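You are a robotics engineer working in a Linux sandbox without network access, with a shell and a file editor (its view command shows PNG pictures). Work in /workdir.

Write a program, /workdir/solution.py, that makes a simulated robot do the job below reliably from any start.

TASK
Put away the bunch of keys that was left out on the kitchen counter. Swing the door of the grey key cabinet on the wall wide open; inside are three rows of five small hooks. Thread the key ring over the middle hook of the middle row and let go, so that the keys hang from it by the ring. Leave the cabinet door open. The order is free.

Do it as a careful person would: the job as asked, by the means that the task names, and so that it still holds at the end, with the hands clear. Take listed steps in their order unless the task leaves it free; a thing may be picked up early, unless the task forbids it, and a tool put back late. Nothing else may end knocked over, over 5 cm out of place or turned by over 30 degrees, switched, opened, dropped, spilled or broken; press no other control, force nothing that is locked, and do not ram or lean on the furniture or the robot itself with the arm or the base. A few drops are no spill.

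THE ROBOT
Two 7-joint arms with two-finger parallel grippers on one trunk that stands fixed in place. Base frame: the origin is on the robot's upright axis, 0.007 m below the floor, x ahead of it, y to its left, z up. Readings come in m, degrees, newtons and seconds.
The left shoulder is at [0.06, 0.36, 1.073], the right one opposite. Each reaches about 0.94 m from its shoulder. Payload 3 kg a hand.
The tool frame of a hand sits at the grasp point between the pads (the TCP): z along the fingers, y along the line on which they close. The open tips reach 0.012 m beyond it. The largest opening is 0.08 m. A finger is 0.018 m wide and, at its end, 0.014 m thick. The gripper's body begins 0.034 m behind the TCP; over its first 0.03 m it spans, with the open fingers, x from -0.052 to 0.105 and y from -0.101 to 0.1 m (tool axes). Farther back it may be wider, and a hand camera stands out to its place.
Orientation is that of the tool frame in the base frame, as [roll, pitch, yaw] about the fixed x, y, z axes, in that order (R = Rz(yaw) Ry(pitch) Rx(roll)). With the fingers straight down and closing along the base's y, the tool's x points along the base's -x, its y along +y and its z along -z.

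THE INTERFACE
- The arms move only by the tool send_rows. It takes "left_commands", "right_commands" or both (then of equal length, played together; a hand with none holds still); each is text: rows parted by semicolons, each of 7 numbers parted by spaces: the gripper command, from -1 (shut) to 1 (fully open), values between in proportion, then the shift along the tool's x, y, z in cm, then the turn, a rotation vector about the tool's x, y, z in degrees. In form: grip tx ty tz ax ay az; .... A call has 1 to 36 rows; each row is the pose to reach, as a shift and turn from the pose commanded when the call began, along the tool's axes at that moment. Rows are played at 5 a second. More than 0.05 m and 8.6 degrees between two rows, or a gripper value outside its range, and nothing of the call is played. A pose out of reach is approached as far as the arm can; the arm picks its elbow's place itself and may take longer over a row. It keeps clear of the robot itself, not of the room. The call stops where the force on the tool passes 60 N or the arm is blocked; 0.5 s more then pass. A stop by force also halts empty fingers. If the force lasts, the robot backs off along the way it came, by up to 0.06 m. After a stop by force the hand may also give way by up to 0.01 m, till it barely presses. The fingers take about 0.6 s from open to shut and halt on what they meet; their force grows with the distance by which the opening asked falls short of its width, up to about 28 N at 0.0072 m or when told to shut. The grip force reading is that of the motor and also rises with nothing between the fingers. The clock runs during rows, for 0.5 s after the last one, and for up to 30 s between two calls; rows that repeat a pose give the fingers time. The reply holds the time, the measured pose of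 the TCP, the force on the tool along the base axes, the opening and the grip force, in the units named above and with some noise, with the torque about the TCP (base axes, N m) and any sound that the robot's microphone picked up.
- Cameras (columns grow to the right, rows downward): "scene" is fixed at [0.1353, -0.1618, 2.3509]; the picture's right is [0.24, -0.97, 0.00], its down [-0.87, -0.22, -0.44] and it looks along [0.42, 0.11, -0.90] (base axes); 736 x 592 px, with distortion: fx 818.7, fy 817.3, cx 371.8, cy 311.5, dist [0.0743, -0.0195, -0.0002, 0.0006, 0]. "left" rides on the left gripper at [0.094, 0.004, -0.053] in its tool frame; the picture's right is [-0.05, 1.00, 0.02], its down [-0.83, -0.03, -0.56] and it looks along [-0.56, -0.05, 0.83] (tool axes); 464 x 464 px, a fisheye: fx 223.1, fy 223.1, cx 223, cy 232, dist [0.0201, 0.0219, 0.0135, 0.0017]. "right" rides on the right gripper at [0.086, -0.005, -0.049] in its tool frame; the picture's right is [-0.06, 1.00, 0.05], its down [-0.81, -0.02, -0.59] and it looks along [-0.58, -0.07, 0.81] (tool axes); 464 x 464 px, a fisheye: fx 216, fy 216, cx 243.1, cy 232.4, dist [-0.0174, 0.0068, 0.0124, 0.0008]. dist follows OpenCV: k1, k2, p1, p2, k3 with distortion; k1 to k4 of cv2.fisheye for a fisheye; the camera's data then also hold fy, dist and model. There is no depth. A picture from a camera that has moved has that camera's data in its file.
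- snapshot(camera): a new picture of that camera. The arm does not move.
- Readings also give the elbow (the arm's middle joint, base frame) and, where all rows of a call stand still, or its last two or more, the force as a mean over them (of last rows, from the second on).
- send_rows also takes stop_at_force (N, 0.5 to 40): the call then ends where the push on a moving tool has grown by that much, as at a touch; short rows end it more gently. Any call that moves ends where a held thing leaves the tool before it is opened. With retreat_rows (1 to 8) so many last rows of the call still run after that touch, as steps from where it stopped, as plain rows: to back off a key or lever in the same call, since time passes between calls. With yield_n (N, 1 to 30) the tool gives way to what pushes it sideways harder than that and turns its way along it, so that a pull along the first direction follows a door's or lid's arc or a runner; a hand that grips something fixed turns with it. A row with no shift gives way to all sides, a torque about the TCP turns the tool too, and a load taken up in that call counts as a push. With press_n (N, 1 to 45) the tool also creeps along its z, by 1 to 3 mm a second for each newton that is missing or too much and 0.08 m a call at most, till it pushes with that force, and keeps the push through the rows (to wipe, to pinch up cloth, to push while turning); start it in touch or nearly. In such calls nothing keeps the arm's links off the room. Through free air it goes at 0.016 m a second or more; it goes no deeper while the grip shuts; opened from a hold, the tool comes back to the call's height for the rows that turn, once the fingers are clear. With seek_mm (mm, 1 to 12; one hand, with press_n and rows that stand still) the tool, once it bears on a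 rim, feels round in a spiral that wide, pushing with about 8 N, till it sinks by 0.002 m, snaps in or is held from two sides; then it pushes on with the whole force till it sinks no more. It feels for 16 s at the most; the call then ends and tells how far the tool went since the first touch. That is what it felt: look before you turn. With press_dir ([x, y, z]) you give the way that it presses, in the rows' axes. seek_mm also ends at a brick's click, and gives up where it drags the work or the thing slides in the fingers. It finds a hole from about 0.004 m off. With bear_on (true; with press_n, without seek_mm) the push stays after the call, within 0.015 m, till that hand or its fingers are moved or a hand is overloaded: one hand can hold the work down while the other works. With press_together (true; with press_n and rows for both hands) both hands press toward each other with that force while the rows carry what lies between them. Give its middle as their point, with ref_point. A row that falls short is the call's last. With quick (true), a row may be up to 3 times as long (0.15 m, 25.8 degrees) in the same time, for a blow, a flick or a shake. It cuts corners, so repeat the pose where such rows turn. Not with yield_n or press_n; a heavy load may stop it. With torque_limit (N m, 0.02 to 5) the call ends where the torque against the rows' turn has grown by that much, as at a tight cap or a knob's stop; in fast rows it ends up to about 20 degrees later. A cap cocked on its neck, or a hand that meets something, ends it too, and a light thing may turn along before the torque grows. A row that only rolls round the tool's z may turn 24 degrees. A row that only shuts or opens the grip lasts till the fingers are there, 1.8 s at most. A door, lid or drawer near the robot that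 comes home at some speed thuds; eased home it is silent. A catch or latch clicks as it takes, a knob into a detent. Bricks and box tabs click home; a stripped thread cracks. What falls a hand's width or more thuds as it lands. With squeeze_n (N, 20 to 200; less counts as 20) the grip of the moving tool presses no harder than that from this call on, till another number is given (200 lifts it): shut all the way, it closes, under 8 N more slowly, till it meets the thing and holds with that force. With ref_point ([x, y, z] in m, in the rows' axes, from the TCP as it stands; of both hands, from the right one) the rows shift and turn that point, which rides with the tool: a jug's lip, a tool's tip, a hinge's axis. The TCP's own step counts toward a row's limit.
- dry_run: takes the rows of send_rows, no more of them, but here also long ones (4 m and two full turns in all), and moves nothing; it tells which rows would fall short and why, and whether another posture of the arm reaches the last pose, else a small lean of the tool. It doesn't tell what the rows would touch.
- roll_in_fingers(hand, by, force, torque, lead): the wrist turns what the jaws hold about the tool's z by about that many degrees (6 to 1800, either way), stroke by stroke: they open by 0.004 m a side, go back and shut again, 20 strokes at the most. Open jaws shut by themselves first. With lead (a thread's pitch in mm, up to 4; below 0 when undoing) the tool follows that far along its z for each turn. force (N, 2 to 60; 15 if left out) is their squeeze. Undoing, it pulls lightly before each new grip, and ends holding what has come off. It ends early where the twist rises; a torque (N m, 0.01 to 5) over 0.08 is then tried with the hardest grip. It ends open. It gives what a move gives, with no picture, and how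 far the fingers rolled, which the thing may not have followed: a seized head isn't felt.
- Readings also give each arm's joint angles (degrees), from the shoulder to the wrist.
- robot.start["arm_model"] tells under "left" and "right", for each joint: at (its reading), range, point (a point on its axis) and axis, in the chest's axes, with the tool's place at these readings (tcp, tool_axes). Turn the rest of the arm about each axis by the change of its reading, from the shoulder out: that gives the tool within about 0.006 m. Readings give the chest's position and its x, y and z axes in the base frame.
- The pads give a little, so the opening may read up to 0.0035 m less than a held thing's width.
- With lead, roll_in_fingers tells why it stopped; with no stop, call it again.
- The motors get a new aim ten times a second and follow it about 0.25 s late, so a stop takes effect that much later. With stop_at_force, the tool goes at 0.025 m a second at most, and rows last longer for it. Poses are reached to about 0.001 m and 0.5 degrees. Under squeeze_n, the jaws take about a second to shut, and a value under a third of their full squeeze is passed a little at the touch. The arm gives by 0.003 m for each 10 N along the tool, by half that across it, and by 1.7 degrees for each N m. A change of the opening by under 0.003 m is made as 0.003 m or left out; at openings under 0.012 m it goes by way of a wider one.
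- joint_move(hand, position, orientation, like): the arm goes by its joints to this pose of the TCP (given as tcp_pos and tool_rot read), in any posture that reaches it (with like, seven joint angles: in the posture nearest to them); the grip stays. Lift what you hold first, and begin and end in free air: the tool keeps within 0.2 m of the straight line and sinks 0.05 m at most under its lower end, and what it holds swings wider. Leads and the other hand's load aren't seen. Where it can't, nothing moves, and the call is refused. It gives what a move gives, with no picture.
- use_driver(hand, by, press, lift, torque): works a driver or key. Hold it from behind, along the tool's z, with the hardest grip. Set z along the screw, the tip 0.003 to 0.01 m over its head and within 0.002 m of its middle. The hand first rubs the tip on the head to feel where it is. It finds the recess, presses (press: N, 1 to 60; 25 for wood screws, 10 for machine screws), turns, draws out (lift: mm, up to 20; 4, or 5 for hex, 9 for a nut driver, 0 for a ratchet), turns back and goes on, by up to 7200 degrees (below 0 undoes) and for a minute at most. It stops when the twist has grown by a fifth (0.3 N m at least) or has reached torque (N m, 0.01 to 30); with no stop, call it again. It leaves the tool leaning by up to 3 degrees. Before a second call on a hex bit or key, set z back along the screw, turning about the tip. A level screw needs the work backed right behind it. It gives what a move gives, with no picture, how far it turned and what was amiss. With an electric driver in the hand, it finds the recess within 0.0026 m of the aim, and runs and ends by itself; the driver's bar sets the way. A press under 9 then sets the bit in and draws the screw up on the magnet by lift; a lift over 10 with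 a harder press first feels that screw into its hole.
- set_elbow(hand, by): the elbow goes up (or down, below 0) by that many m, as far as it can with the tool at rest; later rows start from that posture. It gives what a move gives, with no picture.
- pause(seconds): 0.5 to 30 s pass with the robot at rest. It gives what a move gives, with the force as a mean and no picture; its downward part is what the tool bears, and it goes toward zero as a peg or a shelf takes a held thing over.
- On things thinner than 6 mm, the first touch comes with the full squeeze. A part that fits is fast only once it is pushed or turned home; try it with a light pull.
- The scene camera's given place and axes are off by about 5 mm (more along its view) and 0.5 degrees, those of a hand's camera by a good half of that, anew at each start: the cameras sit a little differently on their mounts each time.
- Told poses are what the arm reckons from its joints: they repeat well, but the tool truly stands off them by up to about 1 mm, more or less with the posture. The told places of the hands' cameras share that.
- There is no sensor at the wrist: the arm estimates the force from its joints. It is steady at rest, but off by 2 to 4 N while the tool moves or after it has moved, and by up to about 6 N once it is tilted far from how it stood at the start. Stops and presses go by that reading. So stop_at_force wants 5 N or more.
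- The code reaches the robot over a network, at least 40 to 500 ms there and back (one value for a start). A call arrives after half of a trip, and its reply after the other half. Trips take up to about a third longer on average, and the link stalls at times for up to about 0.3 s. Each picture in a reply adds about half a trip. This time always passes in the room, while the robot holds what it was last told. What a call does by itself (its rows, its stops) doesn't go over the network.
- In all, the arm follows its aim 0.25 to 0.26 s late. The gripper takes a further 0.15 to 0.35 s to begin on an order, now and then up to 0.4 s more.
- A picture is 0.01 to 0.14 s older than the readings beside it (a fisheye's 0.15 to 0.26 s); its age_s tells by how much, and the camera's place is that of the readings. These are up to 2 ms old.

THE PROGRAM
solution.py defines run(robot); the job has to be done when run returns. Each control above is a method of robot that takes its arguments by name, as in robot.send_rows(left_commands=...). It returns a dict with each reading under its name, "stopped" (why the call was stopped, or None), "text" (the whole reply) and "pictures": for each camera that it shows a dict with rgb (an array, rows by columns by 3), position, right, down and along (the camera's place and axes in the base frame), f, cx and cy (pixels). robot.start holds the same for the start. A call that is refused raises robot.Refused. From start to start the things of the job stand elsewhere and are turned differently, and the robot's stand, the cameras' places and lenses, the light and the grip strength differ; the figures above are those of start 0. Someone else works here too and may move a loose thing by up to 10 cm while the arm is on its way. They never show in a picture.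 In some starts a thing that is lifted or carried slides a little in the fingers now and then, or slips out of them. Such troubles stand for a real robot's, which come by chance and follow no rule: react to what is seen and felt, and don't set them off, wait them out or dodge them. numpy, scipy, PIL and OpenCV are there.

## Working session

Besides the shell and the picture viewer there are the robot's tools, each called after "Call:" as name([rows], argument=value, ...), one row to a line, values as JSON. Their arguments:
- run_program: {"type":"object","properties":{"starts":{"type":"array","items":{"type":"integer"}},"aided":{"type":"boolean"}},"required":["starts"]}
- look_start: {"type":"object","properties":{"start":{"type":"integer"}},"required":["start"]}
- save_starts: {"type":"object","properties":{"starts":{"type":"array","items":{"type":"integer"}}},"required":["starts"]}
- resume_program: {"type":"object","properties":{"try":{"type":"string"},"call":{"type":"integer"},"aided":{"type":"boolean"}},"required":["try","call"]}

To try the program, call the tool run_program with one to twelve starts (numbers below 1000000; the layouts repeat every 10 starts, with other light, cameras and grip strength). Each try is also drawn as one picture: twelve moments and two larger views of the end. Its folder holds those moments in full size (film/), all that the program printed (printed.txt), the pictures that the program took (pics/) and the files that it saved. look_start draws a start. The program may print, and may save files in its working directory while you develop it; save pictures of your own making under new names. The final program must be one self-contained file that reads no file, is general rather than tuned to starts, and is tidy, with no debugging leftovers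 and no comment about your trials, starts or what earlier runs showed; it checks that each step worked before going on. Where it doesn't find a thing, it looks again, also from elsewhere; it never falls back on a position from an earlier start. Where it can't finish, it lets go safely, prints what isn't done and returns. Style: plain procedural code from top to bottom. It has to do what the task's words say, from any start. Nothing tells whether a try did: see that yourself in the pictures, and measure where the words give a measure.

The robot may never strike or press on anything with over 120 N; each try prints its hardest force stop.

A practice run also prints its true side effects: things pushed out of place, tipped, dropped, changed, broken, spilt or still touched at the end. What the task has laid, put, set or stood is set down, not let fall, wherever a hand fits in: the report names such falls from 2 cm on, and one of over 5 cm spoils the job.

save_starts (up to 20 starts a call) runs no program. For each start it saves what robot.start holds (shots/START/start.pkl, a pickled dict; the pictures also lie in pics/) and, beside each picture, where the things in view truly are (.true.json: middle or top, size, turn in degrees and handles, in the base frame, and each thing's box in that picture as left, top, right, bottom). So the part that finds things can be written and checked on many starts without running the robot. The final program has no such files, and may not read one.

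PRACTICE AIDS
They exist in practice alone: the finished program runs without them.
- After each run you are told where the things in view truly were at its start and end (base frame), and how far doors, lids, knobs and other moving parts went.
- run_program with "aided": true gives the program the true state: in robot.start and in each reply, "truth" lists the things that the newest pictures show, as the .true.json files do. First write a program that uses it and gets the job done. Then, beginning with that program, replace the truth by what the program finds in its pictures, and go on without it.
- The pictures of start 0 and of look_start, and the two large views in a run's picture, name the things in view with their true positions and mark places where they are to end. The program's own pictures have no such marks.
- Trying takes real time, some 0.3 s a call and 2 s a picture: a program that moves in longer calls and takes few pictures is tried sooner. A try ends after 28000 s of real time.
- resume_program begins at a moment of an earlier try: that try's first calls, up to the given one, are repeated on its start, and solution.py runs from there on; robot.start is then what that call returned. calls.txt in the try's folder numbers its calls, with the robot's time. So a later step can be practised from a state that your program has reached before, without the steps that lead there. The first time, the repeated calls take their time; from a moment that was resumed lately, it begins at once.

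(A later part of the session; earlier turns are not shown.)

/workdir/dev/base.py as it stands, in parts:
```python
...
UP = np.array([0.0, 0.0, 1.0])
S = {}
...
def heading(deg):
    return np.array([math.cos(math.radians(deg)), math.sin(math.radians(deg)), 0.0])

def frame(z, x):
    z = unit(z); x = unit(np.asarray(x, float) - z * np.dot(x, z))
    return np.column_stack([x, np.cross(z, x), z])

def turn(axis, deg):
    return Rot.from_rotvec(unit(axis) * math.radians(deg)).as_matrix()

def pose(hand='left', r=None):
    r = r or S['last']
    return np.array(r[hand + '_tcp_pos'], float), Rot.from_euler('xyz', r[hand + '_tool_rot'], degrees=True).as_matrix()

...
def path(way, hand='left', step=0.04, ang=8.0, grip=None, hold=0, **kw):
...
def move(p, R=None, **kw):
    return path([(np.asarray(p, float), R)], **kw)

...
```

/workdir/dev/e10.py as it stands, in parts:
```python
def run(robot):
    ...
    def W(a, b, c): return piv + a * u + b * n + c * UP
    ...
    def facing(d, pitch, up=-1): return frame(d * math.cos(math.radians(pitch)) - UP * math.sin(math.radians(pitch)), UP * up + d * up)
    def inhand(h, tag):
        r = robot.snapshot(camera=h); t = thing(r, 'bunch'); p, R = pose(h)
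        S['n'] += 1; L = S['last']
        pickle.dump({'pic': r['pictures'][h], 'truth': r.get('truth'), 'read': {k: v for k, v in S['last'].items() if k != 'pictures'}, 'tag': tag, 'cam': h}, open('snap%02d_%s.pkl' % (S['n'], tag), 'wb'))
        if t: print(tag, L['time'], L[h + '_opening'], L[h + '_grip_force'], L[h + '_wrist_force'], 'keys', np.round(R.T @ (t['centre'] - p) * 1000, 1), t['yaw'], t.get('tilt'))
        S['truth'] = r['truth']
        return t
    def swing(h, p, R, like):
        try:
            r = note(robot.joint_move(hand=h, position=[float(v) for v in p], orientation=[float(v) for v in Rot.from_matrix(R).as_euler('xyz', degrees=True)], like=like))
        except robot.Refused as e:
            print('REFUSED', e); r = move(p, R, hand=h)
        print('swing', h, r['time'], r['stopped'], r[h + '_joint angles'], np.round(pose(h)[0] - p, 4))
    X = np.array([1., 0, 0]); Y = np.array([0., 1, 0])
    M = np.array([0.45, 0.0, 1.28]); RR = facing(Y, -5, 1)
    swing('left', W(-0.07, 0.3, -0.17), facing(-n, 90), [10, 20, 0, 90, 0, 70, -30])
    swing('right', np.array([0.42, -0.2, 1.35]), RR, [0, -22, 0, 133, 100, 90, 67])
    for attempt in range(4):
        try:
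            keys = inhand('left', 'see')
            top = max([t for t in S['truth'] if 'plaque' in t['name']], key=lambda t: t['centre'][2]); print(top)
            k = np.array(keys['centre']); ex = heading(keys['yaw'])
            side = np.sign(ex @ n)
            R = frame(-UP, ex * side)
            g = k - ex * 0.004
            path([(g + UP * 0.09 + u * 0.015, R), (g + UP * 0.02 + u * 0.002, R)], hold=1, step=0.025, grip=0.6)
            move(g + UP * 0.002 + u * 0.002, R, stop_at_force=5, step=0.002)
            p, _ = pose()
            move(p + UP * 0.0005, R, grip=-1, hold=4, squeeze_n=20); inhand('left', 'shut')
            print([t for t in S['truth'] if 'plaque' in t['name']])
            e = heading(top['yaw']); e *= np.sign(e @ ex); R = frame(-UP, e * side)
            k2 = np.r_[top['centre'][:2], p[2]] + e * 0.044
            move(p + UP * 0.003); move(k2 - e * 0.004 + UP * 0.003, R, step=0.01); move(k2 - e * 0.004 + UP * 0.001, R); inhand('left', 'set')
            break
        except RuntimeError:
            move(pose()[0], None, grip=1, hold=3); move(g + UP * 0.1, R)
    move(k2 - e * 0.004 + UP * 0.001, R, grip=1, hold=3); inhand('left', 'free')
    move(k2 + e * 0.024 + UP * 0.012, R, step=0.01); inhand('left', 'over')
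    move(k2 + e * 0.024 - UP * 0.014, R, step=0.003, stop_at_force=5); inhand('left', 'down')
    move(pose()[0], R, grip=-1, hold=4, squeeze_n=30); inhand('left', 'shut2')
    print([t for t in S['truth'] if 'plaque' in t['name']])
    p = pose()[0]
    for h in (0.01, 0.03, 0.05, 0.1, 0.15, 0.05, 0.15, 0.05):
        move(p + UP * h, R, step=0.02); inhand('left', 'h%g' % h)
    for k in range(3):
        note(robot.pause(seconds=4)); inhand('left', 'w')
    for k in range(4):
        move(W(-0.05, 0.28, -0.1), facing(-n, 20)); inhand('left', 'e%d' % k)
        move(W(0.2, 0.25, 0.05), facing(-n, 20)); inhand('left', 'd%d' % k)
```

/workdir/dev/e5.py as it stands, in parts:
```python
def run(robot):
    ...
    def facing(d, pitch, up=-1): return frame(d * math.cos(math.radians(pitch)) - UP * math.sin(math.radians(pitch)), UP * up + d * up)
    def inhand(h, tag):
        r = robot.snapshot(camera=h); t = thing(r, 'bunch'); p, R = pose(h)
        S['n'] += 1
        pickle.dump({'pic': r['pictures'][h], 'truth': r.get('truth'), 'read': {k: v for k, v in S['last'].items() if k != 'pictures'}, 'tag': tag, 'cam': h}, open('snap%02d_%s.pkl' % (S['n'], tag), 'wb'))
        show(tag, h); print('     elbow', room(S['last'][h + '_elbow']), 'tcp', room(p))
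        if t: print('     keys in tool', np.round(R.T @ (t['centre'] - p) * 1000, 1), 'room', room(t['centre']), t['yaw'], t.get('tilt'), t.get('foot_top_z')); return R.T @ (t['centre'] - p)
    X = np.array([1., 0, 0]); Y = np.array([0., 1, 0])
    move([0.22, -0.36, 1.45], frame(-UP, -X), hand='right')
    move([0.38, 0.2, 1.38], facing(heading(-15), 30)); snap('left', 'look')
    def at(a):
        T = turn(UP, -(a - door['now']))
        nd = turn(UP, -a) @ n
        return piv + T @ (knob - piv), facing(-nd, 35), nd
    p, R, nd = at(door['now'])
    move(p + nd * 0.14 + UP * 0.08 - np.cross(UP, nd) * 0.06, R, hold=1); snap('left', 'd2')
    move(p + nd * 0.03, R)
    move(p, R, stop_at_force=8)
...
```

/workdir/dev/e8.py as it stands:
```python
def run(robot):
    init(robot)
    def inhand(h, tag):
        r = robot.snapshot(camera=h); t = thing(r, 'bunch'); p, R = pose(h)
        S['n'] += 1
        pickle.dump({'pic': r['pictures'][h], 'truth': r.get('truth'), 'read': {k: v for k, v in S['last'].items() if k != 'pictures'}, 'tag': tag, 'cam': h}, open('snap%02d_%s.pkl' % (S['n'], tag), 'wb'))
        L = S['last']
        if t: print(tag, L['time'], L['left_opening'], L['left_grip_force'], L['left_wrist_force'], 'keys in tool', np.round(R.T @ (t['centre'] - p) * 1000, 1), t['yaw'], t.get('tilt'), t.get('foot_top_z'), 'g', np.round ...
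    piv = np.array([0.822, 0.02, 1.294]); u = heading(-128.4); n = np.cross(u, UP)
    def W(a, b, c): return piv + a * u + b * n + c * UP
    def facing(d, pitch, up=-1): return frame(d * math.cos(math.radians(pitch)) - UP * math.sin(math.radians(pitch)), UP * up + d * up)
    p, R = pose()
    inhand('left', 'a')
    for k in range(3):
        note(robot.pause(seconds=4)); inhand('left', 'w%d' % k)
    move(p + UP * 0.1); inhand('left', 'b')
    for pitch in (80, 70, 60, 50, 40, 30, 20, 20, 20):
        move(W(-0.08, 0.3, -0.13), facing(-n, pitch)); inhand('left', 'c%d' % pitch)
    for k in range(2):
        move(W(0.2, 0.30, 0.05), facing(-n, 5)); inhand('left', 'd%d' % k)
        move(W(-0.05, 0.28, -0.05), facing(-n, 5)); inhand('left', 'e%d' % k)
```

Call:
run_program(starts=[7,9,10,12,13,14], aided=true)

```text
start 7: the program ran to its end; ended at 23 s after 11 calls; force stops 0; side effects: house keys on the floor; picture: runs/017_start7/film.png
truly, at the start (base frame, m): key cabinet door middle [0.695, -0.189, 1.305], turned to 0.0 degrees (shut 0.0, open 105.0); bunch of keys middle [0.767, 0.076, 0.943], turned 134.0 degrees; middle third key hook top [0.73, -0.222, 1.314], turned -134.0 degrees
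truly, at the end (base frame, m): key cabinet door middle [0.695, -0.189, 1.305], turned to 0.0 degrees (shut 0.0, open 105.0); bunch of keys middle [0.636, -0.185, 0.011], turned 114.0 degrees; microwave door middle [0.785, 0.277, 1.066], turned to 0.0 degrees (shut 0.0, open 100.0); blank pine plaque middle [0.764, 0.075, 0.935], turned -34.0 degrees; blank pine plaque middle [0.765, 0.078, 0.927], turned -37.0 degrees; blank pine plaque middle [0.765, 0.078, 0.919], turned 143.0 degrees; printed mug middle [0.458, 0.516, 0.963], turned -82.0 degrees
truly, parts that move: key cabinet door turns from 0 (shut) to 105 (open) degrees: 0 at the start, 0 to 0 on the way, 0 at the end; microwave door turns from 0 (shut) to 100 (open) degrees: 0 at the start, 0 to 0 on the way, 0 at the end; microwave time dial turns from 0 (shut) to 330 (open) degrees: -0 at the start, -0 to -0 on the way, -0 at the end; microwave stop button slides from 0 (shut) to 2 (open) mm: -0 at the start, -0 to -0 on the way, -0 at the end; microwave start button slides from 0 (shut) to 2 (open) mm: -0 at the start, -0 to -0 on the way, -0 at the end; microwave turntable turns from 0 (shut) to 90 (open) degrees: 0 at the start, 0 to 0 on the way, 0 at the end; coffee machine switch turns from -7 (shut) to 7 (open) degrees: -7 at the start, -7 to -7 on the way, -7 at the end; right counter cupboard door turns from 0 (shut) to 94 (open) degrees: 0 at the start, 0 to 0 on the way, 0 at the end
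see 6.1 0.08 0.0 keys [-175.6   20.8  192.1] 134.0 0
shut 14.8 0.05 16.4 keys [ 2.7 -0.6  9.4] 136.0 0
lift 17.4 0.0496 16.1 keys [ 3.6 -1.1  9.9] 136.0 0
STOP t 22.6 stop stopped in row 8 (left hand): the held thing left the tool; the commanded pose is now the  p [0.5198, 0.185, 1.2039] rot [179.8, 29.8, 136.6] F [0.1, -1.6, -0.6] open 0.0378 0.1 q [10.0, -27.2, 6.8, 135.4, 22.1, 46.4, -38.3]
ERR stopped in row 8 (left hand): the held thing left the tool; the commanded pose is now the measured one

start 9: the program ran to its end; ended at 10 s after 5 calls; force stops 0; side effects: none; picture: runs/017_start9/film.png
truly, at the start (base frame, m): key cabinet door middle [0.706, -0.168, 1.307], turned to 20.4 degrees (shut 0.0, open 105.0); bunch of keys middle [0.818, 0.085, 0.945], turned 118.0 degrees; middle third key hook top [0.768, -0.248, 1.316], turned -139.0 degrees
truly, at the end (base frame, m): key cabinet door middle [0.706, -0.168, 1.307], turned to 20.4 degrees (shut 0.0, open 105.0); bunch of keys middle [0.818, 0.085, 0.945], turned 118.0 degrees; blank pine plaque middle [0.823, 0.085, 0.937], turned -66.0 degrees; blank pine plaque middle [0.823, 0.085, 0.929], turned -66.0 degrees; blank pine plaque middle [0.823, 0.085, 0.921], turned 114.0 degrees; microwave door middle [0.864, 0.245, 1.068], turned to 0.0 degrees (shut 0.0, open 100.0); microwave time dial middle [1.005, 0.043, 1.074], turned to -0.0 degrees (shut 0.0, open 330.0); microwave start button middle [1.026, 0.032, 0.966], slid to -0.0 (shut 0.0, open 0.002); microwave turntable middle [1.006, 0.356, 0.966], turned to 0.0 degrees (shut 0.0, open 90.0); teaspoon middle [0.612, 0.377, 0.924], turned 138.0 degrees; coffee machine switch middle [0.757, 0.517, 0.935],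 turned to -7.0 degrees (shut -7.0, open 7.0)
truly, parts that move: key cabinet door turns from 0 (shut) to 105 (open) degrees: 20.4 at the start, 20.4 to 20.4 on the way, 20.4 at the end; microwave door turns from 0 (shut) to 100 (open) degrees: 0 at the start, 0 to 0 on the way, 0 at the end; microwave time dial turns from 0 (shut) to 330 (open) degrees: -0 at the start, -0 to -0 on the way, -0 at the end; microwave turntable turns from 0 (shut) to 90 (open) degrees: 0 at the start, 0 to 0 on the way, 0 at the end; microwave start button slides from 0 (shut) to 2 (open) mm: -0 at the start, -0 to -0 on the way, -0 at the end; coffee machine switch turns from -7 (shut) to 7 (open) degrees: -7 at the start, -7 to -7 on the way, -7 at the end
see 6.1 0.08 0.0 keys [-137.8   38.2  191.9] 118.0 0
SHORT t 8.8 stop None p [0.7942, 0.083, 1.0468] rot [179.9, 0.0, 119.4] F [0.5, -0.9, -2.5] open 0.064 0.1 q [19.7, 61.0, 3.6, 26.5, -3.2, 92.5, -39.3]
time: 8.8
left_tcp_pos: [0.7942, 0.083, 1.0468]
left_tool_rot: [179.9, 0.0, 119.4]
left_wrist_force: [0.5, -0.9, -2.5]
left_ft_torque: [0.26, -0.06, 0.2]
left_opening: 0.064
left_grip_force: 0.1
left_joint angles: [19.7, 61.0, 3.6, 26.5, -3.2, 92.5, -39.3]
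left_elbow: [0.3558, 0.249, 1.154]
left han
SHORT t 10.3 stop None p [0.7942, 0.0832, 1.0472] rot [179.8, 0.1, 119.5] F [0.7, -1.6, -2.1] open 0.08 0.0 q [19.8, 62.3, 3.5, 23.9, -3.2, 93.6, -39.3]
time: 10.3
left_tcp_pos: [0.7942, 0.0832, 1.0472]
left_tool_rot: [179.8, 0.1, 119.5]
left_wrist_force: [0.7, -1.6, -2.1]
left_ft_torque: [0.29, -0.06, 0.02]
left_opening: 0.08
left_grip_force: 0.0
left_joint angles: [19.8, 62.3, 3.5, 23.9, -3.2, 93.6, -39.3]
left_elbow: [0.3579, 0.2482, 1.1469]
left
ERR short

start 10: the program ran to its end; ended at 42 s after 28 calls; force stops 0; side effects: house keys is still touched; picture: runs/017_start10/film.png
truly, at the start (base frame, m): key cabinet door middle [0.709, -0.146, 1.307], turned to 18.2 degrees (shut 0.0, open 105.0); bunch of keys middle [0.748, 0.167, 0.945], turned 134.0 degrees; middle third key hook top [0.772, -0.218, 1.316], turned -136.0 degrees
truly, at the end (base frame, m): key cabinet door middle [0.709, -0.146, 1.307], turned to 18.2 degrees (shut 0.0, open 105.0); bunch of keys middle [0.517, -0.054, 1.288], turned 122.0 degrees
truly, parts that move: key cabinet door turns from 0 (shut) to 105 (open) degrees: 18.2 at the start, 18.2 to 18.2 on the way, 18.2 at the end; microwave door turns from 0 (shut) to 100 (open) degrees: 0 at the start, 0 to 0 on the way, 0 at the end; microwave time dial turns from 0 (shut) to 330 (open) degrees: -0 at the start, -0 to -0 on the way, -0 at the end; microwave stop button slides from 0 (shut) to 2 (open) mm: -0 at the start, -0 to -0 on the way, -0 at the end; microwave start button slides from 0 (shut) to 2 (open) mm: -0 at the start, -0 to -0 on the way, -0 at the end; microwave turntable turns from 0 (shut) to 90 (open) degrees: 0 at the start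, 0 to 0 on the way, 0 at the end; coffee machine switch turns from -7 (shut) to 7 (open) degrees: -7 at the start, -7 to -7 on the way, -7 at the end; right counter cupboard door turns from 0 (shut) to 94 (open) degrees: 0 at the start, 0 to 0 on the way, 0 at the end
see 5.9 0.08 0.1 keys [-62.1  32.2 192.3] 134.0 0
shut 12.4 0.0496 17.6 keys [ 4.7 -0.9  8.5] 134.0 0
lift 14.2 0.0496 18.0 keys [ 4.6 -1.2  8.6] 134.0 0
offer 22.3 0.0499 18.1 keys [ 5.3 -1.   8.8] -89.0 85
o1 23.9 0.08 0.1 keys [24.9  0.3 91.3] -89.0 85
o4 27.2 0.08 0.0 keys [23.7  0.4  2.7] -89.0 85
o5 29.8 0.0627 17.9 keys [24.3  0.1  1.9] -90.0 85
o6 31.8 0.0627 17.9 keys [24.2 -0.   1.9] -90.0 85
mid 38.2 0.0627 17.3 keys [23.5  0.7  1.7] 90.0 180
REFUSED it found no way there; nothing moved
SHORT t 41.5 stop None p [0.5131, -0.0482, 1.2657] rot [-170.5, -72.0, -58.6] F [-1.6, 2.1, 1.5] open 0.0627 18.1 q [32.6, 1.0, 23.7, 105.5, -68.9, 98.7, -66.5]
time: 41.5
left_tcp_pos: [0.4498, 0.1295, 1.2767]
left_tool_rot: [179.3, -84.8, -89.4]
left_wrist_force: [-3.1, 0.6, 0.9]
left_ft_torque: [-0.18, 0.11, 0.38]
left_opening: 0.0797
left_grip_force: 0.0
left_joint angles: [18.4, -29.2, -10.4, 140.0, 83.7, 77.7, 69.5]
left_elbow: [-0.0141, 0.4, 1.388]
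r
ERR short

start 12: the program ran to its end; ended at 40 s after 28 calls; force stops 0; side effects: house keys is still touched; picture: runs/017_start12/film.png
truly, at the start (base frame, m): key cabinet door middle [0.714, -0.059, 1.301], turned to 14.3 degrees (shut 0.0, open 105.0); bunch of keys middle [0.737, 0.274, 0.938], turned -38.0 degrees
truly, at the end (base frame, m): key cabinet door middle [0.714, -0.059, 1.301], turned to 14.3 degrees (shut 0.0, open 105.0); bunch of keys middle [0.505, -0.005, 1.282], turned 116.0 degrees
truly, parts that move: key cabinet door turns from 0 (shut) to 105 (open) degrees: 14.3 at the start, 14.3 to 14.3 on the way, 14.3 at the end; microwave door turns from 0 (shut) to 100 (open) degrees: 0 at the start, 0 to 0 on the way, 0 at the end; microwave time dial turns from 0 (shut) to 330 (open) degrees: -0 at the start, -0 to -0 on the way, -0 at the end; microwave stop button slides from 0 (shut) to 2 (open) mm: -0 at the start, -0 to -0 on the way, -0 at the end; microwave start button slides from 0 (shut) to 2 (open) mm: -0 at the start, -0 to -0 on the way, -0 at the end; microwave turntable turns from 0 (shut) to 90 (open) degrees: 0 at the start, 0 to 0 on the way, 0 at the end; coffee machine switch turns from -7 (shut) to 7 (open) degrees: -7 at the start, -7 to -7 on the way, -7 at the end; right counter cupboard door turns from 0 (shut) to 94 (open) degrees: 0 at the start, 0 to 0 on the way, 0 at the end
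see 6.3 0.0801 0.0 keys [-58.5  42.  193.1] -38.0 0
shut 13.1 0.0498 17.6 keys [-4.4 -0.1  9.2] -37.0 0
lift 15.0 0.0498 17.3 keys [-5.   1.   9.1] -38.0 0
offer 21.0 0.0498 17.4 keys [-4.2  1.1  9.4] -85.0 85
o1 22.7 0.0801 0.1 keys [23.9 -0.3 93. ] -85.0 84
o4 26.1 0.0801 0.0 keys [24.2  0.   2.5] -85.0 84
o5 28.8 0.0627 17.8 keys [24.3  0.1  3.1] -84.0 84
o6 30.9 0.0627 17.8 keys [24.3  0.2  3.1] -84.0 84
mid 37.4 0.0627 17.0 keys [23.9  0.3  3.9] 89.0 179
REFUSED it found no way there; nothing moved
SHORT t 40.4 stop None p [0.4988, 0.0068, 1.2629] rot [-167.7, -63.3, -62.6] F [5.2, -2.4, 1.8] open 0.0627 17.5 q [36.5, 8.0, 25.1, 94.2, -63.0, 103.2, -64.0]
time: 40.4
left_tcp_pos: [0.4501, 0.1302, 1.2752]
left_tool_rot: [-179.8, 84.7, 90.1]
left_wrist_force: [-0.8, 1.5, -4.0]
left_ft_torque: [0.3, 0.19, -0.35]
left_opening: 0.0798
left_grip_force: 0.4
left_joint angles: [15.4, -28.9, -8.3, 140.1, 84.3, 79.1, -110.8]
left_elbow: [-0.0151, 0.393, 1.3891
ERR short

start 13: the program ran to its end; ended at 18 s after 11 calls; force stops 0; side effects: house keys on the floor; picture: runs/017_start13/film.png
truly, at the start (base frame, m): key cabinet door middle [0.699, -0.066, 1.294], turned to 19.4 degrees (shut 0.0, open 105.0); bunch of keys middle [0.659, 0.288, 0.931], turned -64.0 degrees
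truly, at the end (base frame, m): key cabinet door middle [0.699, -0.066, 1.294], turned to 19.4 degrees (shut 0.0, open 105.0); bunch of keys middle [0.198, 0.24, 0.159], turned 18.0 degrees; blank pine plaque middle [0.658, 0.29, 0.924], turned -58.0 degrees; microwave door middle [0.78, 0.37, 1.055], turned to 0.0 degrees (shut 0.0, open 100.0); blank pine plaque middle [0.659, 0.29, 0.916], turned -58.0 degrees; blank pine plaque middle [0.659, 0.29, 0.908], turned 122.0 degrees; teaspoon middle [0.412, 0.513, 0.911], turned 180.0 degrees; microwave stop button middle [0.943, 0.217, 0.953], slid to -0.0 (shut 0.0, open 0.002); coffee machine switch middle [0.626, 0.619, 0.922], turned to -7.0 degrees (shut -7.0, open 7.0); microwave turntable middle [0.9, 0.505, 0.953], turned to 0.0 degrees (shut 0.0, open 90.0); microwave start button middle [0.977, 0.19, 0.953], slid to -0.0 (shut 0.0, open 0.002)
truly, parts that move: key cabinet door turns from 0 (shut) to 105 (open) degrees: 19.4 at the start, 19.4 to 19.4 on the way, 19.4 at the end; microwave door turns from 0 (shut) to 100 (open) degrees: 0 at the start, 0 to 0 on the way, 0 at the end; microwave time dial turns from 0 (shut) to 330 (open) degrees: -0 at the start, -0 to -0 on the way, -0 at the end; microwave stop button slides from 0 (shut) to 2 (open) mm: -0 at the start, -0 to -0 on the way, -0 at the end; microwave start button slides from 0 (shut) to 2 (open) mm: -0 at the start, -0 to -0 on the way, -0 at the end; microwave turntable turns from 0 (shut) to 90 (open) degrees: 0 at the start, 0 to 0 on the way, 0 at the end; coffee machine switch turns from -7 (shut) to 7 (open) degrees: -7 at the start, -7 to -7 on the way, -7 at the end; right counter cupboard door turns from 0 (shut) to 94 (open)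 degrees: 0 at the start, 0 to 0 on the way, 0 at the end
see 5.8 0.08 0.1 keys [ -6.4  38.7 193.2] -64.0 0
shut 12.7 0.0496 17.8 keys [-3.2  1.   9.4] -64.0 0
lift 14.7 0.0496 17.3 keys [-2.7  0.1  8.5] -64.0 0
STOP t 17.7 stop stopped in row 3 (left hand): the held thing left the tool; the commanded pose is now the  p [0.5908, 0.2742, 1.1372] rot [178.2, 14.9, 128.4] F [1.4, -0.1, -0.4] open 0.0336 0.3 q [-8.2, -10.7, 14.2, 123.8, 14.4, 55.5, -52.5]
ERR stopped in row 3 (left hand): the held thing left the tool; the commanded pose is now the measured one

start 14: the program ran to its end; ended at 25 s after 14 calls; force stops 0; side effects: house keys on the floor; picture: runs/017_start14/film.png
truly, at the start (base frame, m): key cabinet door middle [0.696, -0.281, 1.306], turned to 0.0 degrees (shut 0.0, open 105.0); bunch of keys middle [0.724, 0.113, 0.944], turned 124.0 degrees; middle third key hook top [0.727, -0.318, 1.315], turned -141.0 degrees
truly, at the end (base frame, m): key cabinet door middle [0.696, -0.281, 1.306], turned to 0.0 degrees (shut 0.0, open 105.0); bunch of keys middle [-0.005, -0.337, 0.01], turned -139.0 degrees; blank pine plaque middle [0.72, 0.114, 0.936], turned -38.0 degrees; blank pine plaque middle [0.72, 0.114, 0.928], turned -38.0 degrees; blank pine plaque middle [0.72, 0.114, 0.92], turned 141.0 degrees; microwave door middle [0.843, 0.17, 1.067], turned to 0.0 degrees (shut 0.0, open 100.0)
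truly, parts that move: key cabinet door turns from 0 (shut) to 105 (open) degrees: 0 at the start, 0 to 0 on the way, 0 at the end; microwave door turns from 0 (shut) to 100 (open) degrees: 0 at the start, 0 to 0 on the way, 0 at the end; microwave time dial turns from 0 (shut) to 330 (open) degrees: -0 at the start, -0 to -0 on the way, -0 at the end; microwave stop button slides from 0 (shut) to 2 (open) mm: -0 at the start, -0 to -0 on the way, -0 at the end; microwave start button slides from 0 (shut) to 2 (open) mm: -0 at the start, -0 to -0 on the way, -0 at the end; microwave turntable turns from 0 (shut) to 90 (open) degrees: 0 at the start, 0 to 0 on the way, 0 at the end; coffee machine switch turns from -7 (shut) to 7 (open) degrees: -7 at the start, -7 to -7 on the way, -7 at the end; right counter cupboard door turns from 0 (shut) to 94 (open) degrees: 0 at the start, 0 to 0 on the way, 0 at the end
see 5.8 0.0801 0.0 keys [-18.7  49.9 191.9] 124.0 0
shut 12.4 0.0502 14.3 keys [ 3.8 -1.9  8.6] 124.0 0
lift 14.1 0.0499 16.2 keys [ 4.3 -1.4  8.8] 124.0 0
swing left 20.9 stopped (left hand): the held thing left the tool; the commanded pose is now the measured one [5.3, 3.6, 22.1, 93.7, 20.3, 96.7, 58.8] [ 0.0479  0.0444 -0.0652]
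offer 20.9 0.0385 0.1 keys [ -85.6   52.9 1188.6] 53.0 88
SHORT t 24.8 stop None p [0.2638, -0.2069, 0.7602] rot [1.1, 84.9, 91.0] F [-2.9, 0.9, -2.6] open 0.0801 0.0 q [-10.9, 49.9, -2.6, 150.1, 75.9, 92.3, -199.9]
time: 24.8
left_tcp_pos: [0.498, 0.0531, 1.2119]
left_tool_rot: [179.6, -25.7, -148.5]
left_wrist_force: [0.9, -1.2, 0.6]
left_ft_torque: [0.22, -0.15, 0.15]
left_opening: 0.0
left_grip_force: 1.9
left_joint angles: [5.3, 3.6, 22.0, 93.7, 20.4, 96.7, 58.8]
left_elbow: [0.1531, 0.3201, 1.3839]
right_
ERR short
```

```bash
cd /workdir; python3 - <<'E'
import re
s=open('dev/e10.py').read()
s=s.replace("; print(top)","; print(top['size'])")
s=re.sub(r" *print\(\[t for t in S.*\n","",s)
s=s.replace("- UP * 0.014","- UP * 0.007").replace("grip=-1, hold=4, squeeze_n=30","grip=-1, hold=7, squeeze_n=30").replace("p + UP * 0.0005","p")
s=s.replace("    swing('right', np.array([0.42, -0.2, 1.35]), RR, [0, -22, 0, 133, 100, 90, 67])\n","    move([0.22, -0.36, 1.45], frame(-UP, -X), hand='right')\n")
s=s.replace("(0.01, 0.03, 0.05, 0.1, 0.15, 0.05, 0.15, 0.05)","(0.05, 0.15)").replace("for k in range(3):\n        note","for k in range(2):\n        note").replace("for k in range(4):\n        move(W(-0.05, 0.28, -0.1), facing(-n, 20))","for k in range(2):\n        move(W(-0.05, 0.28, -0.1), facing(-n, 70))")
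s=s.replace("; inhand('left', 'free')","").replace("; inhand('left', 'set')","").replace("; inhand('left', 'down')","")
open('dev/e10.py','w').write(s)
E
cat > dev/tail.py <<'E'
_run = run
def run(robot):
    try: _run(robot)
    except RuntimeError as e: print('ERR', e)
E
cat dev/base.py dev/e10.py dev/tail.py > solution.py
```

```text
(no output)
```

Call:
run_program(starts=[7,13,14,6], aided=true)

```text
start 7: the program ran to its end; ended at 59 s after 32 calls; force stops 0; side effects: house keys is still touched; picture: runs/018_start7/film.png
truly, at the start (base frame, m): key cabinet door middle [0.695, -0.189, 1.305], turned to 0.0 degrees (shut 0.0, open 105.0); bunch of keys middle [0.767, 0.076, 0.943], turned 134.0 degrees; middle third key hook top [0.73, -0.222, 1.314], turned -134.0 degrees
truly, at the end (base frame, m): key cabinet door middle [0.695, -0.189, 1.305], turned to 0.0 degrees (shut 0.0, open 105.0); bunch of keys middle [0.487, -0.05, 1.371], turned 165.0 degrees
truly, parts that move: key cabinet door turns from 0 (shut) to 105 (open) degrees: 0 at the start, 0 to 0 on the way, 0 at the end; microwave door turns from 0 (shut) to 100 (open) degrees: 0 at the start, 0 to 0 on the way, 0 at the end; microwave time dial turns from 0 (shut) to 330 (open) degrees: -0 at the start, -0 to -0 on the way, -0 at the end; microwave stop button slides from 0 (shut) to 2 (open) mm: -0 at the start, -0 to -0 on the way, -0 at the end; microwave start button slides from 0 (shut) to 2 (open) mm: -0 at the start, -0 to -0 on the way, -0 at the end; microwave turntable turns from 0 (shut) to 90 (open) degrees: 0 at the start, 0 to 0 on the way, 0 at the end; coffee machine switch turns from -7 (shut) to 7 (open) degrees: -7 at the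 start, -7 to -7 on the way, -7 at the end; right counter cupboard door turns from 0 (shut) to 94 (open) degrees: 0 at the start, 0 to 0 on the way, 0 at the end
swing left 2.3 None [14.6, 5.6, 3.0, 102.1, -0.1, 72.3, -25.8] [-0.0003  0.0006 -0.0002]
see 4.6 0.08 0.0 [0.1, 0.0, 0.5] keys [-175.9   20.5  192. ] 134.0 0
[0.11, 0.075, 0.008]
shut 14.7 0.0498 17.0 [-1.5, -1.0, 1.4] keys [ 4.2 -0.6  9.3] 134.0 0
over 22.8 0.0798 0.1 [-0.4, -1.6, -0.8] keys [-22.9  -0.2  21.9] 145.0 0
shut2 28.2 0.0624 27.0 [-0.5, 0.0, 0.0] keys [-22.5  -0.2   2. ] 144.0 0
h0.05 30.4 0.0619 23.8 [-0.3, -1.2, -0.7] keys [-22.2  -0.9   2.4] 144.0 6
h0.15 33.6 0.0609 28.2 [-1.5, -1.9, 0.0] keys [-20.    3.1   3.4] 151.0 7
w 39.2 0.0609 28.9 [-1.6, -2.0, 0.0] keys [-20.    3.    3.3] 151.0 7
w 44.8 0.0609 28.4 [-1.6, -2.0, 0.0] keys [-19.9   3.    3.3] 151.0 7
e0 47.8 0.0601 28.4 [-0.5, -1.4, -0.4] keys [-20.2   4.1   3.9] 147.0 14
d0 50.9 0.0601 28.1 [-1.5, -4.0, 0.4] keys [-19.7   4.7   4.1] 158.0 62
e1 54.2 0.0601 27.8 [-0.7, -1.9, 1.1] keys [-20.4   4.1   4.6] 147.0 14
d1 57.8 0.058 26.0 [-0.6, -3.8, 0.7] keys [-17.6   7.4   4.6] 165.0 63

start 13: the program ran to its end; ended at 27 s after 19 calls; force stops 0; side effects: none; picture: runs/018_start13/film.png
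truly, at the start (base frame, m): key cabinet door middle [0.699, -0.066, 1.294], turned to 19.4 degrees (shut 0.0, open 105.0); bunch of keys middle [0.659, 0.288, 0.931], turned -64.0 degrees
truly, at the end (base frame, m): key cabinet door middle [0.699, -0.066, 1.294], turned to 19.4 degrees (shut 0.0, open 105.0); bunch of keys middle [0.66, 0.239, 0.931], turned -158.0 degrees; middle third key hook top [0.772, -0.132, 1.303], turned -129.0 degrees; microwave door middle [0.78, 0.37, 1.055], turned to 0.0 degrees (shut 0.0, open 100.0); blank pine plaque middle [0.656, 0.288, 0.924], turned -58.0 degrees; blank pine plaque middle [0.66, 0.29, 0.916], turned -58.0 degrees; blank pine plaque middle [0.659, 0.29, 0.908], turned 122.0 degrees; microwave stop button middle [0.943, 0.217, 0.953], slid to -0.0 (shut 0.0, open 0.002); microwave start button middle [0.977, 0.19, 0.953], slid to -0.0 (shut 0.0, open 0.002); microwave turntable middle [0.9, 0.505, 0.953], turned to 0.0 degrees (shut 0.0, open 90.0); coffee machine switch middle [0.626, 0.619, 0.922], turned to -7.0 degrees (shut -7.0, open 7.0); teaspoon middle [0.412, 0.513, 0.911], turned 180.0 degrees
truly, parts that move: key cabinet door turns from 0 (shut) to 105 (open) degrees: 19.4 at the start, 19.4 to 19.4 on the way, 19.4 at the end; microwave door turns from 0 (shut) to 100 (open) degrees: 0 at the start, 0 to 0 on the way, 0 at the end; microwave time dial turns from 0 (shut) to 330 (open) degrees: -0 at the start, -0 to -0 on the way, -0 at the end; microwave stop button slides from 0 (shut) to 2 (open) mm: -0 at the start, -0 to -0 on the way, -0 at the end; microwave start button slides from 0 (shut) to 2 (open) mm: -0 at the start, -0 to -0 on the way, -0 at the end; microwave turntable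 turns from 0 (shut) to 90 (open) degrees: 0 at the start, 0 to 0 on the way, 0 at the end; coffee machine switch turns from -7 (shut) to 7 (open) degrees: -7 at the start, -7 to -7 on the way, -7 at the end; right counter cupboard door turns from 0 (shut) to 94 (open) degrees: 0 at the start, 0 to 0 on the way, 0 at the end
swing left 1.9 None [-0.1, 3.7, 10.2, 106.1, -0.7, 70.6, -27.9] [ 0.0003  0.0001 -0.0001]
see 4.2 0.08 0.1 [1.2, 0.7, -0.2] keys [ -6.4  38.6 192.9] -64.0 0
[0.11, 0.075, 0.008]
shut 11.1 0.05 16.5 [0.2, 1.1, 2.1] keys [-3.1  0.1  9.3] -65.0 0
over 17.8 0.08 0.0 [0.7, 0.5, -0.8] keys [24.9  1.  20.6] -59.0 0
shut2 23.3 0.0624 27.0 [-0.2, 0.8, -0.8] keys [25.7  0.2  2.7] -59.0 0
h0.05 24.9 0.0624 27.6 [1.0, 1.3, -0.5] keys [26.2 -0.   1.8] -59.0 0
STOP t 26.9 stop stopped in row 5 (left hand): the held thing left the tool; the commanded pose is now the  p [0.6941, 0.2319, 1.0832] rot [-180.0, 0.2, 122.0] F [1.5, -0.1, -0.9] open 0.0504 0.0 q [-1.7, 17.4, 15.1, 94.2, -4.7, 68.9, -43.6]
ERR stopped in row 5 (left hand): the held thing left the tool; the commanded pose is now the measured one

start 14: the program ran to its end; ended at 56 s after 40 calls; force stops 0; side effects: house keys on the floor; picture: runs/018_start14/film.png
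truly, at the start (base frame, m): key cabinet door middle [0.696, -0.281, 1.306], turned to 0.0 degrees (shut 0.0, open 105.0); bunch of keys middle [0.724, 0.113, 0.944], turned 124.0 degrees; middle third key hook top [0.727, -0.318, 1.315], turned -141.0 degrees
truly, at the end (base frame, m): key cabinet door middle [0.696, -0.281, 1.306], turned to 0.0 degrees (shut 0.0, open 105.0); bunch of keys middle [0.48, -0.089, 0.035], turned -39.0 degrees
truly, parts that move: key cabinet door turns from 0 (shut) to 105 (open) degrees: 0 at the start, 0 to 0 on the way, 0 at the end; microwave door turns from 0 (shut) to 100 (open) degrees: 0 at the start, 0 to 0 on the way, 0 at the end; microwave time dial turns from 0 (shut) to 330 (open) degrees: -0 at the start, -0 to -0 on the way, -0 at the end; microwave stop button slides from 0 (shut) to 2 (open) mm: -0 at the start, -0 to -0 on the way, -0 at the end; microwave start button slides from 0 (shut) to 2 (open) mm: -0 at the start, -0 to -0 on the way, -0 at the end; microwave turntable turns from 0 (shut) to 90 (open) degrees: 0 at the start, 0 to 0 on the way, 0 at the end; coffee machine switch turns from -7 (shut) to 7 (open) degrees: -7 at the start, -7 to -7 on the way, -7 at the end; right counter cupboard door turns from 0 (shut) to 94 (open) degrees: 0 at the start, 0 to 0 on the way, 0 at the end
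swing left 2.2 None [18.0, 20.6, 6.5, 81.2, -2.4, 78.5, -26.3] [-0.0001 -0.0001 -0.0002]
see 4.0 0.0801 0.0 [0.6, -0.6, 0.4] keys [-18.7  49.1 191.6] 124.0 0
[0.11, 0.075, 0.008]
shut 10.5 0.0502 15.7 [3.1, -1.7, 1.6] keys [ 4.2 -1.6  8.9] 124.0 0
STOP t 13.1 stop stopped in row 4 (left hand): the held thing left the tool; the commanded pose is now the  p [0.7004, 0.1282, 0.9555] rot [180.0, -0.1, 135.8] F [2.5, -0.9, 1.4] open 0.0361 14.6 q [16.3, 29.7, 4.3, 94.0, -2.7, 56.5, -22.7]
see 16.3 0.0801 0.0 [2.4, -0.3, -0.2] keys [ 16.6  -1.5 100. ] 121.0 0
[0.11, 0.075, 0.008]
shut 22.4 0.0502 13.9 [1.7, -0.8, 1.6] keys [ 5.  -1.9  8.7] 122.0 0
over 28.3 0.0798 0.1 [1.8, -0.5, -0.3] keys [-23.2  -2.2  20.6] 144.0 0
shut2 32.6 0.0624 27.6 [0.9, -1.3, 0.8] keys [-23.3  -0.9   1.1] 143.0 0
h0.05 34.0 0.0624 27.5 [1.1, 0.1, 0.0] keys [-22.8  -0.8   1.8] 143.0 0
h0.15 36.3 0.0619 26.6 [0.9, -0.2, -0.4] keys [-24.2   0.2   2.6] 146.0 4
w 41.0 0.0616 26.6 [0.8, -0.5, -0.3] keys [-24.1   0.2   2.6] 146.0 4
w 45.7 0.0616 27.1 [0.6, -0.4, -0.5] keys [-24.2   0.2   2.5] 146.0 4
e0 47.9 0.0614 27.8 [0.5, -0.6, 0.8] keys [-23.5   1.5   2.5] 135.0 18
d0 51.1 0.0614 27.6 [2.3, -0.7, -1.7] keys [-23.2   0.4   1.4] 142.0 68
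e1 54.2 0.0603 26.3 [2.1, 0.2, 0.4] keys [-23.5   2.9   2.3] 139.0 18
STOP t 56.4 stop stopped in row 6 (left hand): the held thing left the tool; the commanded pose is now the  p [0.5429, -0.0625, 1.3144] rot [179.9, 56.3, 128.9] F [1.9, -0.2, -0.4] open 0.0356 0.1 q [23.7, -9.5, 17.2, 115.5, 31.0, 19.9, -33.0]
ERR stopped in row 6 (left hand): the held thing left the tool; the commanded pose is now the measured one

start 6: the program ran to its end; ended at 54 s after 32 calls; force stops 0; side effects: house keys is still touched; picture: runs/018_start6/film.png
truly, at the start (base frame, m): key cabinet door middle [0.662, -0.12, 1.291], turned to 16.6 degrees (shut 0.0, open 105.0); bunch of keys middle [0.696, 0.243, 0.928], turned 130.0 degrees; middle third key hook top [0.72, -0.19, 1.299], turned -138.0 degrees
truly, at the end (base frame, m): key cabinet door middle [0.662, -0.12, 1.291], turned to 16.6 degrees (shut 0.0, open 105.0); bunch of keys middle [0.485, -0.006, 1.363], turned 132.0 degrees; middle third key hook top [0.72, -0.19, 1.299], turned -138.0 degrees
truly, parts that move: key cabinet door turns from 0 (shut) to 105 (open) degrees: 16.6 at the start, 16.6 to 16.6 on the way, 16.6 at the end; microwave door turns from 0 (shut) to 100 (open) degrees: 0 at the start, 0 to 0 on the way, 0 at the end; microwave time dial turns from 0 (shut) to 330 (open) degrees: -0 at the start, -0 to -0 on the way, -0 at the end; microwave stop button slides from 0 (shut) to 2 (open) mm: -0 at the start, -0 to -0 on the way, -0 at the end; microwave start button slides from 0 (shut) to 2 (open) mm: -0 at the start, -0 to -0 on the way, -0 at the end; microwave turntable turns from 0 (shut) to 90 (open) degrees: 0 at the start, 0 to 0 on the way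, 0 at the end; coffee machine switch turns from -7 (shut) to 7 (open) degrees: -7 at the start, -7 to -7 on the way, -7 at the end; right counter cupboard door turns from 0 (shut) to 94 (open) degrees: 0 at the start, 0 to 0 on the way, 0 at the end
swing left 2.3 None [13.0, 7.4, 0.4, 101.7, 0.0, 70.9, -34.6] [0.     0.0004 0.0001]
see 4.6 0.0799 0.1 [-0.3, 0.0, 1.1] keys [-17.8  53.7 193.1] 130.0 0
[0.11, 0.075, 0.008]
shut 12.5 0.0499 15.7 [0.1, 1.8, 2.6] keys [ 4.8 -0.3  9.2] 129.0 0
over 20.4 0.0799 0.1 [-0.1, -0.5, 0.5] keys [-22.9   0.3  20.5] 134.0 0
shut2 25.7 0.0626 27.2 [-0.9, 3.3, 0.3] keys [-23.7  -0.7   2.5] 134.0 0
h0.05 27.7 0.0626 26.7 [-0.6, 1.4, 0.1] keys [-23.7   0.2   1.1] 135.0 0
h0.15 30.6 0.0626 26.6 [-0.1, 1.6, 1.3] keys [-24.   -0.9   2.7] 134.0 0
w 36.0 0.0626 26.9 [-0.1, 1.9, 1.2] keys [-23.8  -0.6   2.8] 135.0 0
w 41.5 0.0626 27.0 [-0.1, 1.9, 1.2] keys [-23.8  -0.5   2.8] 135.0 0
e0 43.8 0.0626 26.3 [1.5, 1.3, 0.1] keys [-23.    0.    1.4] 132.0 20
d0 47.0 0.0626 26.1 [2.8, 1.0, -0.1] keys [-23.8  -0.1   2.6] 130.0 70
e1 50.1 0.0621 31.9 [1.3, 0.4, 1.4] keys [-24.2   0.4   2.4] 132.0 18
d1 53.2 0.0621 31.7 [1.3, -0.5, 0.7] keys [-23.4  -0.5   1.9] 132.0 68
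```

```bash
cd /workdir; python3 - <<'E'
s=open('dev/e10.py').read()
a=s.index("    for attempt in range(4)")
s=s[:a]+'''    for attempt in range(4):
        try:
            keys = inhand('left', 'see')
            top = max([t for t in S['truth'] if 'plaque' in t['name']], key=lambda t: t['centre'][2])
            k = np.array(keys['centre']); ex = heading(keys['yaw'])
            side = np.sign(ex @ n)
            R = frame(-UP, ex * side)
            g = k - ex * 0.004
            path([(g + UP * 0.09 + u * 0.015, R), (g + UP * 0.02 + u * 0.002, R)], hold=1, step=0.025, grip=0.6)
            move(g + UP * 0.002 + u * 0.002, R, stop_at_force=5, step=0.002)
            p, _ = pose()
            move(p, R, grip=-1, hold=4, squeeze_n=20)
            e = heading(top['yaw']); e *= np.sign(e @ ex)
            ex = turn(UP, 30) @ e; R = frame(-UP, ex * side)
            c = np.r_[top['centre'][:2], p[2]] + e * (0.055 - 0.031) - np.cross(UP, e) * 0.01
            g2 = c + ex * 0.018 + np.cross(UP, ex) * 0.001
            move(p + UP * 0.003); move(g2 + UP * 0.003, R, step=0.01); move(g2 + UP * 0.001, R)
            break
        except RuntimeError:
            move(pose()[0], None, grip=1, hold=3); move(g + UP * 0.1, R)
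    move(g2 + UP * 0.001, R, grip=0.6, hold=3)
    R2 = frame(-UP, e * side); t = c + e * 0.046 + np.cross(UP, e) * 0.0145
    path([(g2 + UP * 0.015, R), (t + UP * 0.015, R2)], step=0.01, grip=0.4); inhand('left', 'over'); R = R2
    move(t - UP * 0.007, R, step=0.003, stop_at_force=5)
    move(pose()[0], R, grip=-1, hold=7, squeeze_n=30); inhand('left', 'shut2')
    p = pose()[0]
    for h in (0.05, 0.15):
        move(p + UP * h, R, step=0.02); inhand('left', 'h%g' % h)
    for k in range(4):
        move(W(-0.05, 0.28, -0.1), facing(-n, 70)); inhand('left', 'e%d' % k)
        move(W(0.2, 0.25, 0.05), facing(-n, 20)); inhand('left', 'd%d' % k)
'''
s=s.replace("L[h + '_wrist_force'], 'keys'","'keys'").replace("        print('swing', h,","        if 0: print('swing', h,")
open('dev/e11.py','w').write(s)
E
cat dev/base.py dev/e11.py dev/tail.py > solution.py
```

```text
(no output)
```

Call:
run_program(starts=[7,13,14], aided=true)

```text
start 7: the program ran to its end; ended at 59 s after 35 calls; force stops 0; side effects: house keys is still touched; picture: runs/019_start7/film.png
truly, at the start (base frame, m): key cabinet door middle [0.695, -0.189, 1.305], turned to 0.0 degrees (shut 0.0, open 105.0); bunch of keys middle [0.767, 0.076, 0.943], turned 134.0 degrees; middle third key hook top [0.73, -0.222, 1.314], turned -134.0 degrees
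truly, at the end (base frame, m): key cabinet door middle [0.695, -0.189, 1.305], turned to 0.0 degrees (shut 0.0, open 105.0); bunch of keys middle [0.483, -0.053, 1.373], turned -167.0 degrees
truly, parts that move: key cabinet door turns from 0 (shut) to 105 (open) degrees: 0 at the start, 0 to 0 on the way, 0 at the end; microwave door turns from 0 (shut) to 100 (open) degrees: 0 at the start, 0 to 0 on the way, 0 at the end; microwave time dial turns from 0 (shut) to 330 (open) degrees: -0 at the start, -0 to -0 on the way, -0 at the end; microwave stop button slides from 0 (shut) to 2 (open) mm: -0 at the start, -0 to -0 on the way, -0 at the end; microwave start button slides from 0 (shut) to 2 (open) mm: -0 at the start, -0 to -0 on the way, -0 at the end; microwave turntable turns from 0 (shut) to 90 (open) degrees: 0 at the start, 0 to 0 on the way, 0 at the end; coffee machine switch turns from -7 (shut) to 7 (open) degrees: -7 at the start, -7 to -7 on the way, -7 at the end; right counter cupboard door turns from 0 (shut) to 94 (open) degrees: 0 at the start, 0 to 0 on the way, 0 at the end
see 4.6 0.08 0.0 keys [-175.9   20.5  192. ] 134.0 0
over 22.9 0.0578 0.0 keys [-26.3   2.4  23.6] 174.0 0
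shut2 28.5 0.0353 27.1 keys [-26.2   1.9   2.1] 174.0 0
h0.05 30.6 0.0353 27.4 keys [-26.2   2.3   2.5] 174.0 1
h0.15 33.1 0.0353 27.3 keys [-26.5   2.1   2.5] 174.0 1
e0 35.5 0.0353 27.9 keys [-25.6   2.6   2.6] 168.0 20
d0 38.7 0.0353 26.3 keys [-19.7   2.8   2.7] -167.0 70
e1 42.0 0.0353 26.8 keys [-20.    2.4   2.9] 167.0 20
d1 45.2 0.0351 26.5 keys [-20.2   3.2   2.8] -167.0 70
e2 48.3 0.0353 26.5 keys [-20.2   2.5   2.9] 167.0 20
d2 51.9 0.0353 26.6 keys [-19.5   2.9   3.2] -167.0 70
e3 55.0 0.0353 26.3 keys [-19.5   2.8   2.4] 167.0 20
d3 58.3 0.0353 26.3 keys [-20.1   2.5   2.8] -167.0 70

start 13: the program ran to its end; ended at 49 s after 34 calls; force stops 0; side effects: house keys on the floor; picture: runs/019_start13/film.png
truly, at the start (base frame, m): key cabinet door middle [0.699, -0.066, 1.294], turned to 19.4 degrees (shut 0.0, open 105.0); bunch of keys middle [0.659, 0.288, 0.931], turned -64.0 degrees
truly, at the end (base frame, m): key cabinet door middle [0.699, -0.066, 1.294], turned to 19.4 degrees (shut 0.0, open 105.0); bunch of keys middle [0.577, -0.337, 0.023], turned 19.0 degrees; middle third key hook top [0.772, -0.132, 1.303], turned -129.0 degrees
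truly, parts that move: key cabinet door turns from 0 (shut) to 105 (open) degrees: 19.4 at the start, 19.4 to 19.4 on the way, 19.4 at the end; microwave door turns from 0 (shut) to 100 (open) degrees: 0 at the start, 0 to 0 on the way, 0 at the end; microwave time dial turns from 0 (shut) to 330 (open) degrees: -0 at the start, -0 to -0 on the way, -0 at the end; microwave stop button slides from 0 (shut) to 2 (open) mm: -0 at the start, -0 to -0 on the way, -0 at the end; microwave start button slides from 0 (shut) to 2 (open) mm: -0 at the start, -0 to -0 on the way, -0 at the end; microwave turntable turns from 0 (shut) to 90 (open) degrees: 0 at the start, 0 to 0 on the way, 0 at the end; coffee machine switch turns from -7 (shut) to 7 (open) degrees: -7 at the start, -7 to -7 on the way, -7 at the end; right counter cupboard door turns from 0 (shut) to 94 (open) degrees: 0 at the start, 0 to 0 on the way, 0 at the end
see 4.2 0.08 0.1 keys [ -5.8  39.  192.7] -64.0 0
over 17.9 0.0564 0.0 keys [27.8 -2.8 23.5] -28.0 0
shut2 22.7 0.0352 27.6 keys [28.6 -1.1  2.6] -29.0 0
h0.05 24.3 0.0352 27.3 keys [29.6 -1.5  2.1] -29.0 0
h0.15 26.2 0.0352 26.7 keys [29.3 -1.1  2.2] -29.0 1
e0 28.2 0.0352 27.5 keys [29.4 -2.2  1.6] -8.0 20
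d0 30.8 0.0352 26.9 keys [29.2 -1.4  2.1] 21.0 70
e1 34.0 0.0352 26.9 keys [29.6 -1.7  2.2] -8.0 20
d1 37.5 0.0352 26.3 keys [29.  -2.   2.7] 23.0 71
e2 40.8 0.0352 26.4 keys [32.  -2.6  3.4] -5.0 26
d2 43.4 0.0352 25.9 keys [30.4 -2.9  4.6] 29.0 75
e3 46.1 0.0352 26.3 keys [31.3 -2.7  4.8] -5.0 25
STOP t 49.0 stop stopped in row 8 (left hand): the held thing left the tool; the commanded pose is now the  p [0.5017, 0.0181, 1.344] rot [-179.2, 69.9, 142.4] F [-1.5, 2.6, -0.4] open 0.0112 0.1 q [16.8, -25.2, 24.2, 130.8, 52.1, 3.7, -42.1]
ERR stopped in row 8 (left hand): the held thing left the tool; the commanded pose is now the measured one

start 14: the program ran to its end; ended at 44 s after 35 calls; force stops 0; side effects: house keys is still touched; picture: runs/019_start14/film.png
truly, at the start (base frame, m): key cabinet door middle [0.696, -0.281, 1.306], turned to 0.0 degrees (shut 0.0, open 105.0); bunch of keys middle [0.724, 0.113, 0.944], turned 124.0 degrees; middle third key hook top [0.727, -0.318, 1.315], turned -141.0 degrees
truly, at the end (base frame, m): key cabinet door middle [0.696, -0.281, 1.306], turned to 0.0 degrees (shut 0.0, open 105.0); bunch of keys middle [0.502, -0.119, 1.375], turned -174.0 degrees
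truly, parts that move: key cabinet door turns from 0 (shut) to 105 (open) degrees: 0 at the start, 0 to 0 on the way, 0 at the end; microwave door turns from 0 (shut) to 100 (open) degrees: 0 at the start, 0 to 0 on the way, 0 at the end; microwave time dial turns from 0 (shut) to 330 (open) degrees: -0 at the start, -0 to -0 on the way, -0 at the end; microwave stop button slides from 0 (shut) to 2 (open) mm: -0 at the start, -0 to -0 on the way, -0 at the end; microwave start button slides from 0 (shut) to 2 (open) mm: -0 at the start, -0 to -0 on the way, -0 at the end; microwave turntable turns from 0 (shut) to 90 (open) degrees: 0 at the start, 0 to 0 on the way, 0 at the end; coffee machine switch turns from -7 (shut) to 7 (open) degrees: -7 at the start, -7 to -7 on the way, -7 at the end; right counter cupboard door turns from 0 (shut) to 94 (open) degrees: 0 at the start, 0 to 0 on the way, 0 at the end
see 4.0 0.0801 0.0 keys [-18.4  49.5 191.6] 124.0 0
over 17.7 0.0549 0.1 keys [-27.4  -1.   24.1] 172.0 0
shut2 22.2 0.0354 27.0 keys [-27.6   0.7   1.5] 171.0 0
h0.05 23.5 0.0354 27.6 keys [-28.4   0.1   1.8] 171.0 1
h0.15 25.4 0.0354 27.4 keys [-28.    0.8   2.3] 171.0 1
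e0 26.9 0.0354 26.8 keys [-27.8   1.    2.6] 159.0 20
d0 29.2 0.0351 26.4 keys [-25.7   0.5   2.4] -173.0 70
e1 31.7 0.0351 25.2 keys [-25.6   0.8   2.9] 160.0 20
d1 34.2 0.0351 25.2 keys [-20.2   0.6   2.4] -175.0 70
e2 36.5 0.0351 25.6 keys [-21.1   1.2   3.1] 159.0 20
d2 38.9 0.0351 25.8 keys [-20.7   0.7   1.7] -174.0 70
e3 41.2 0.0351 26.4 keys [-21.2   0.4   2.3] 159.0 20
d3 43.7 0.0351 26.4 keys [-20.9   0.6   2.1] -174.0 70
```

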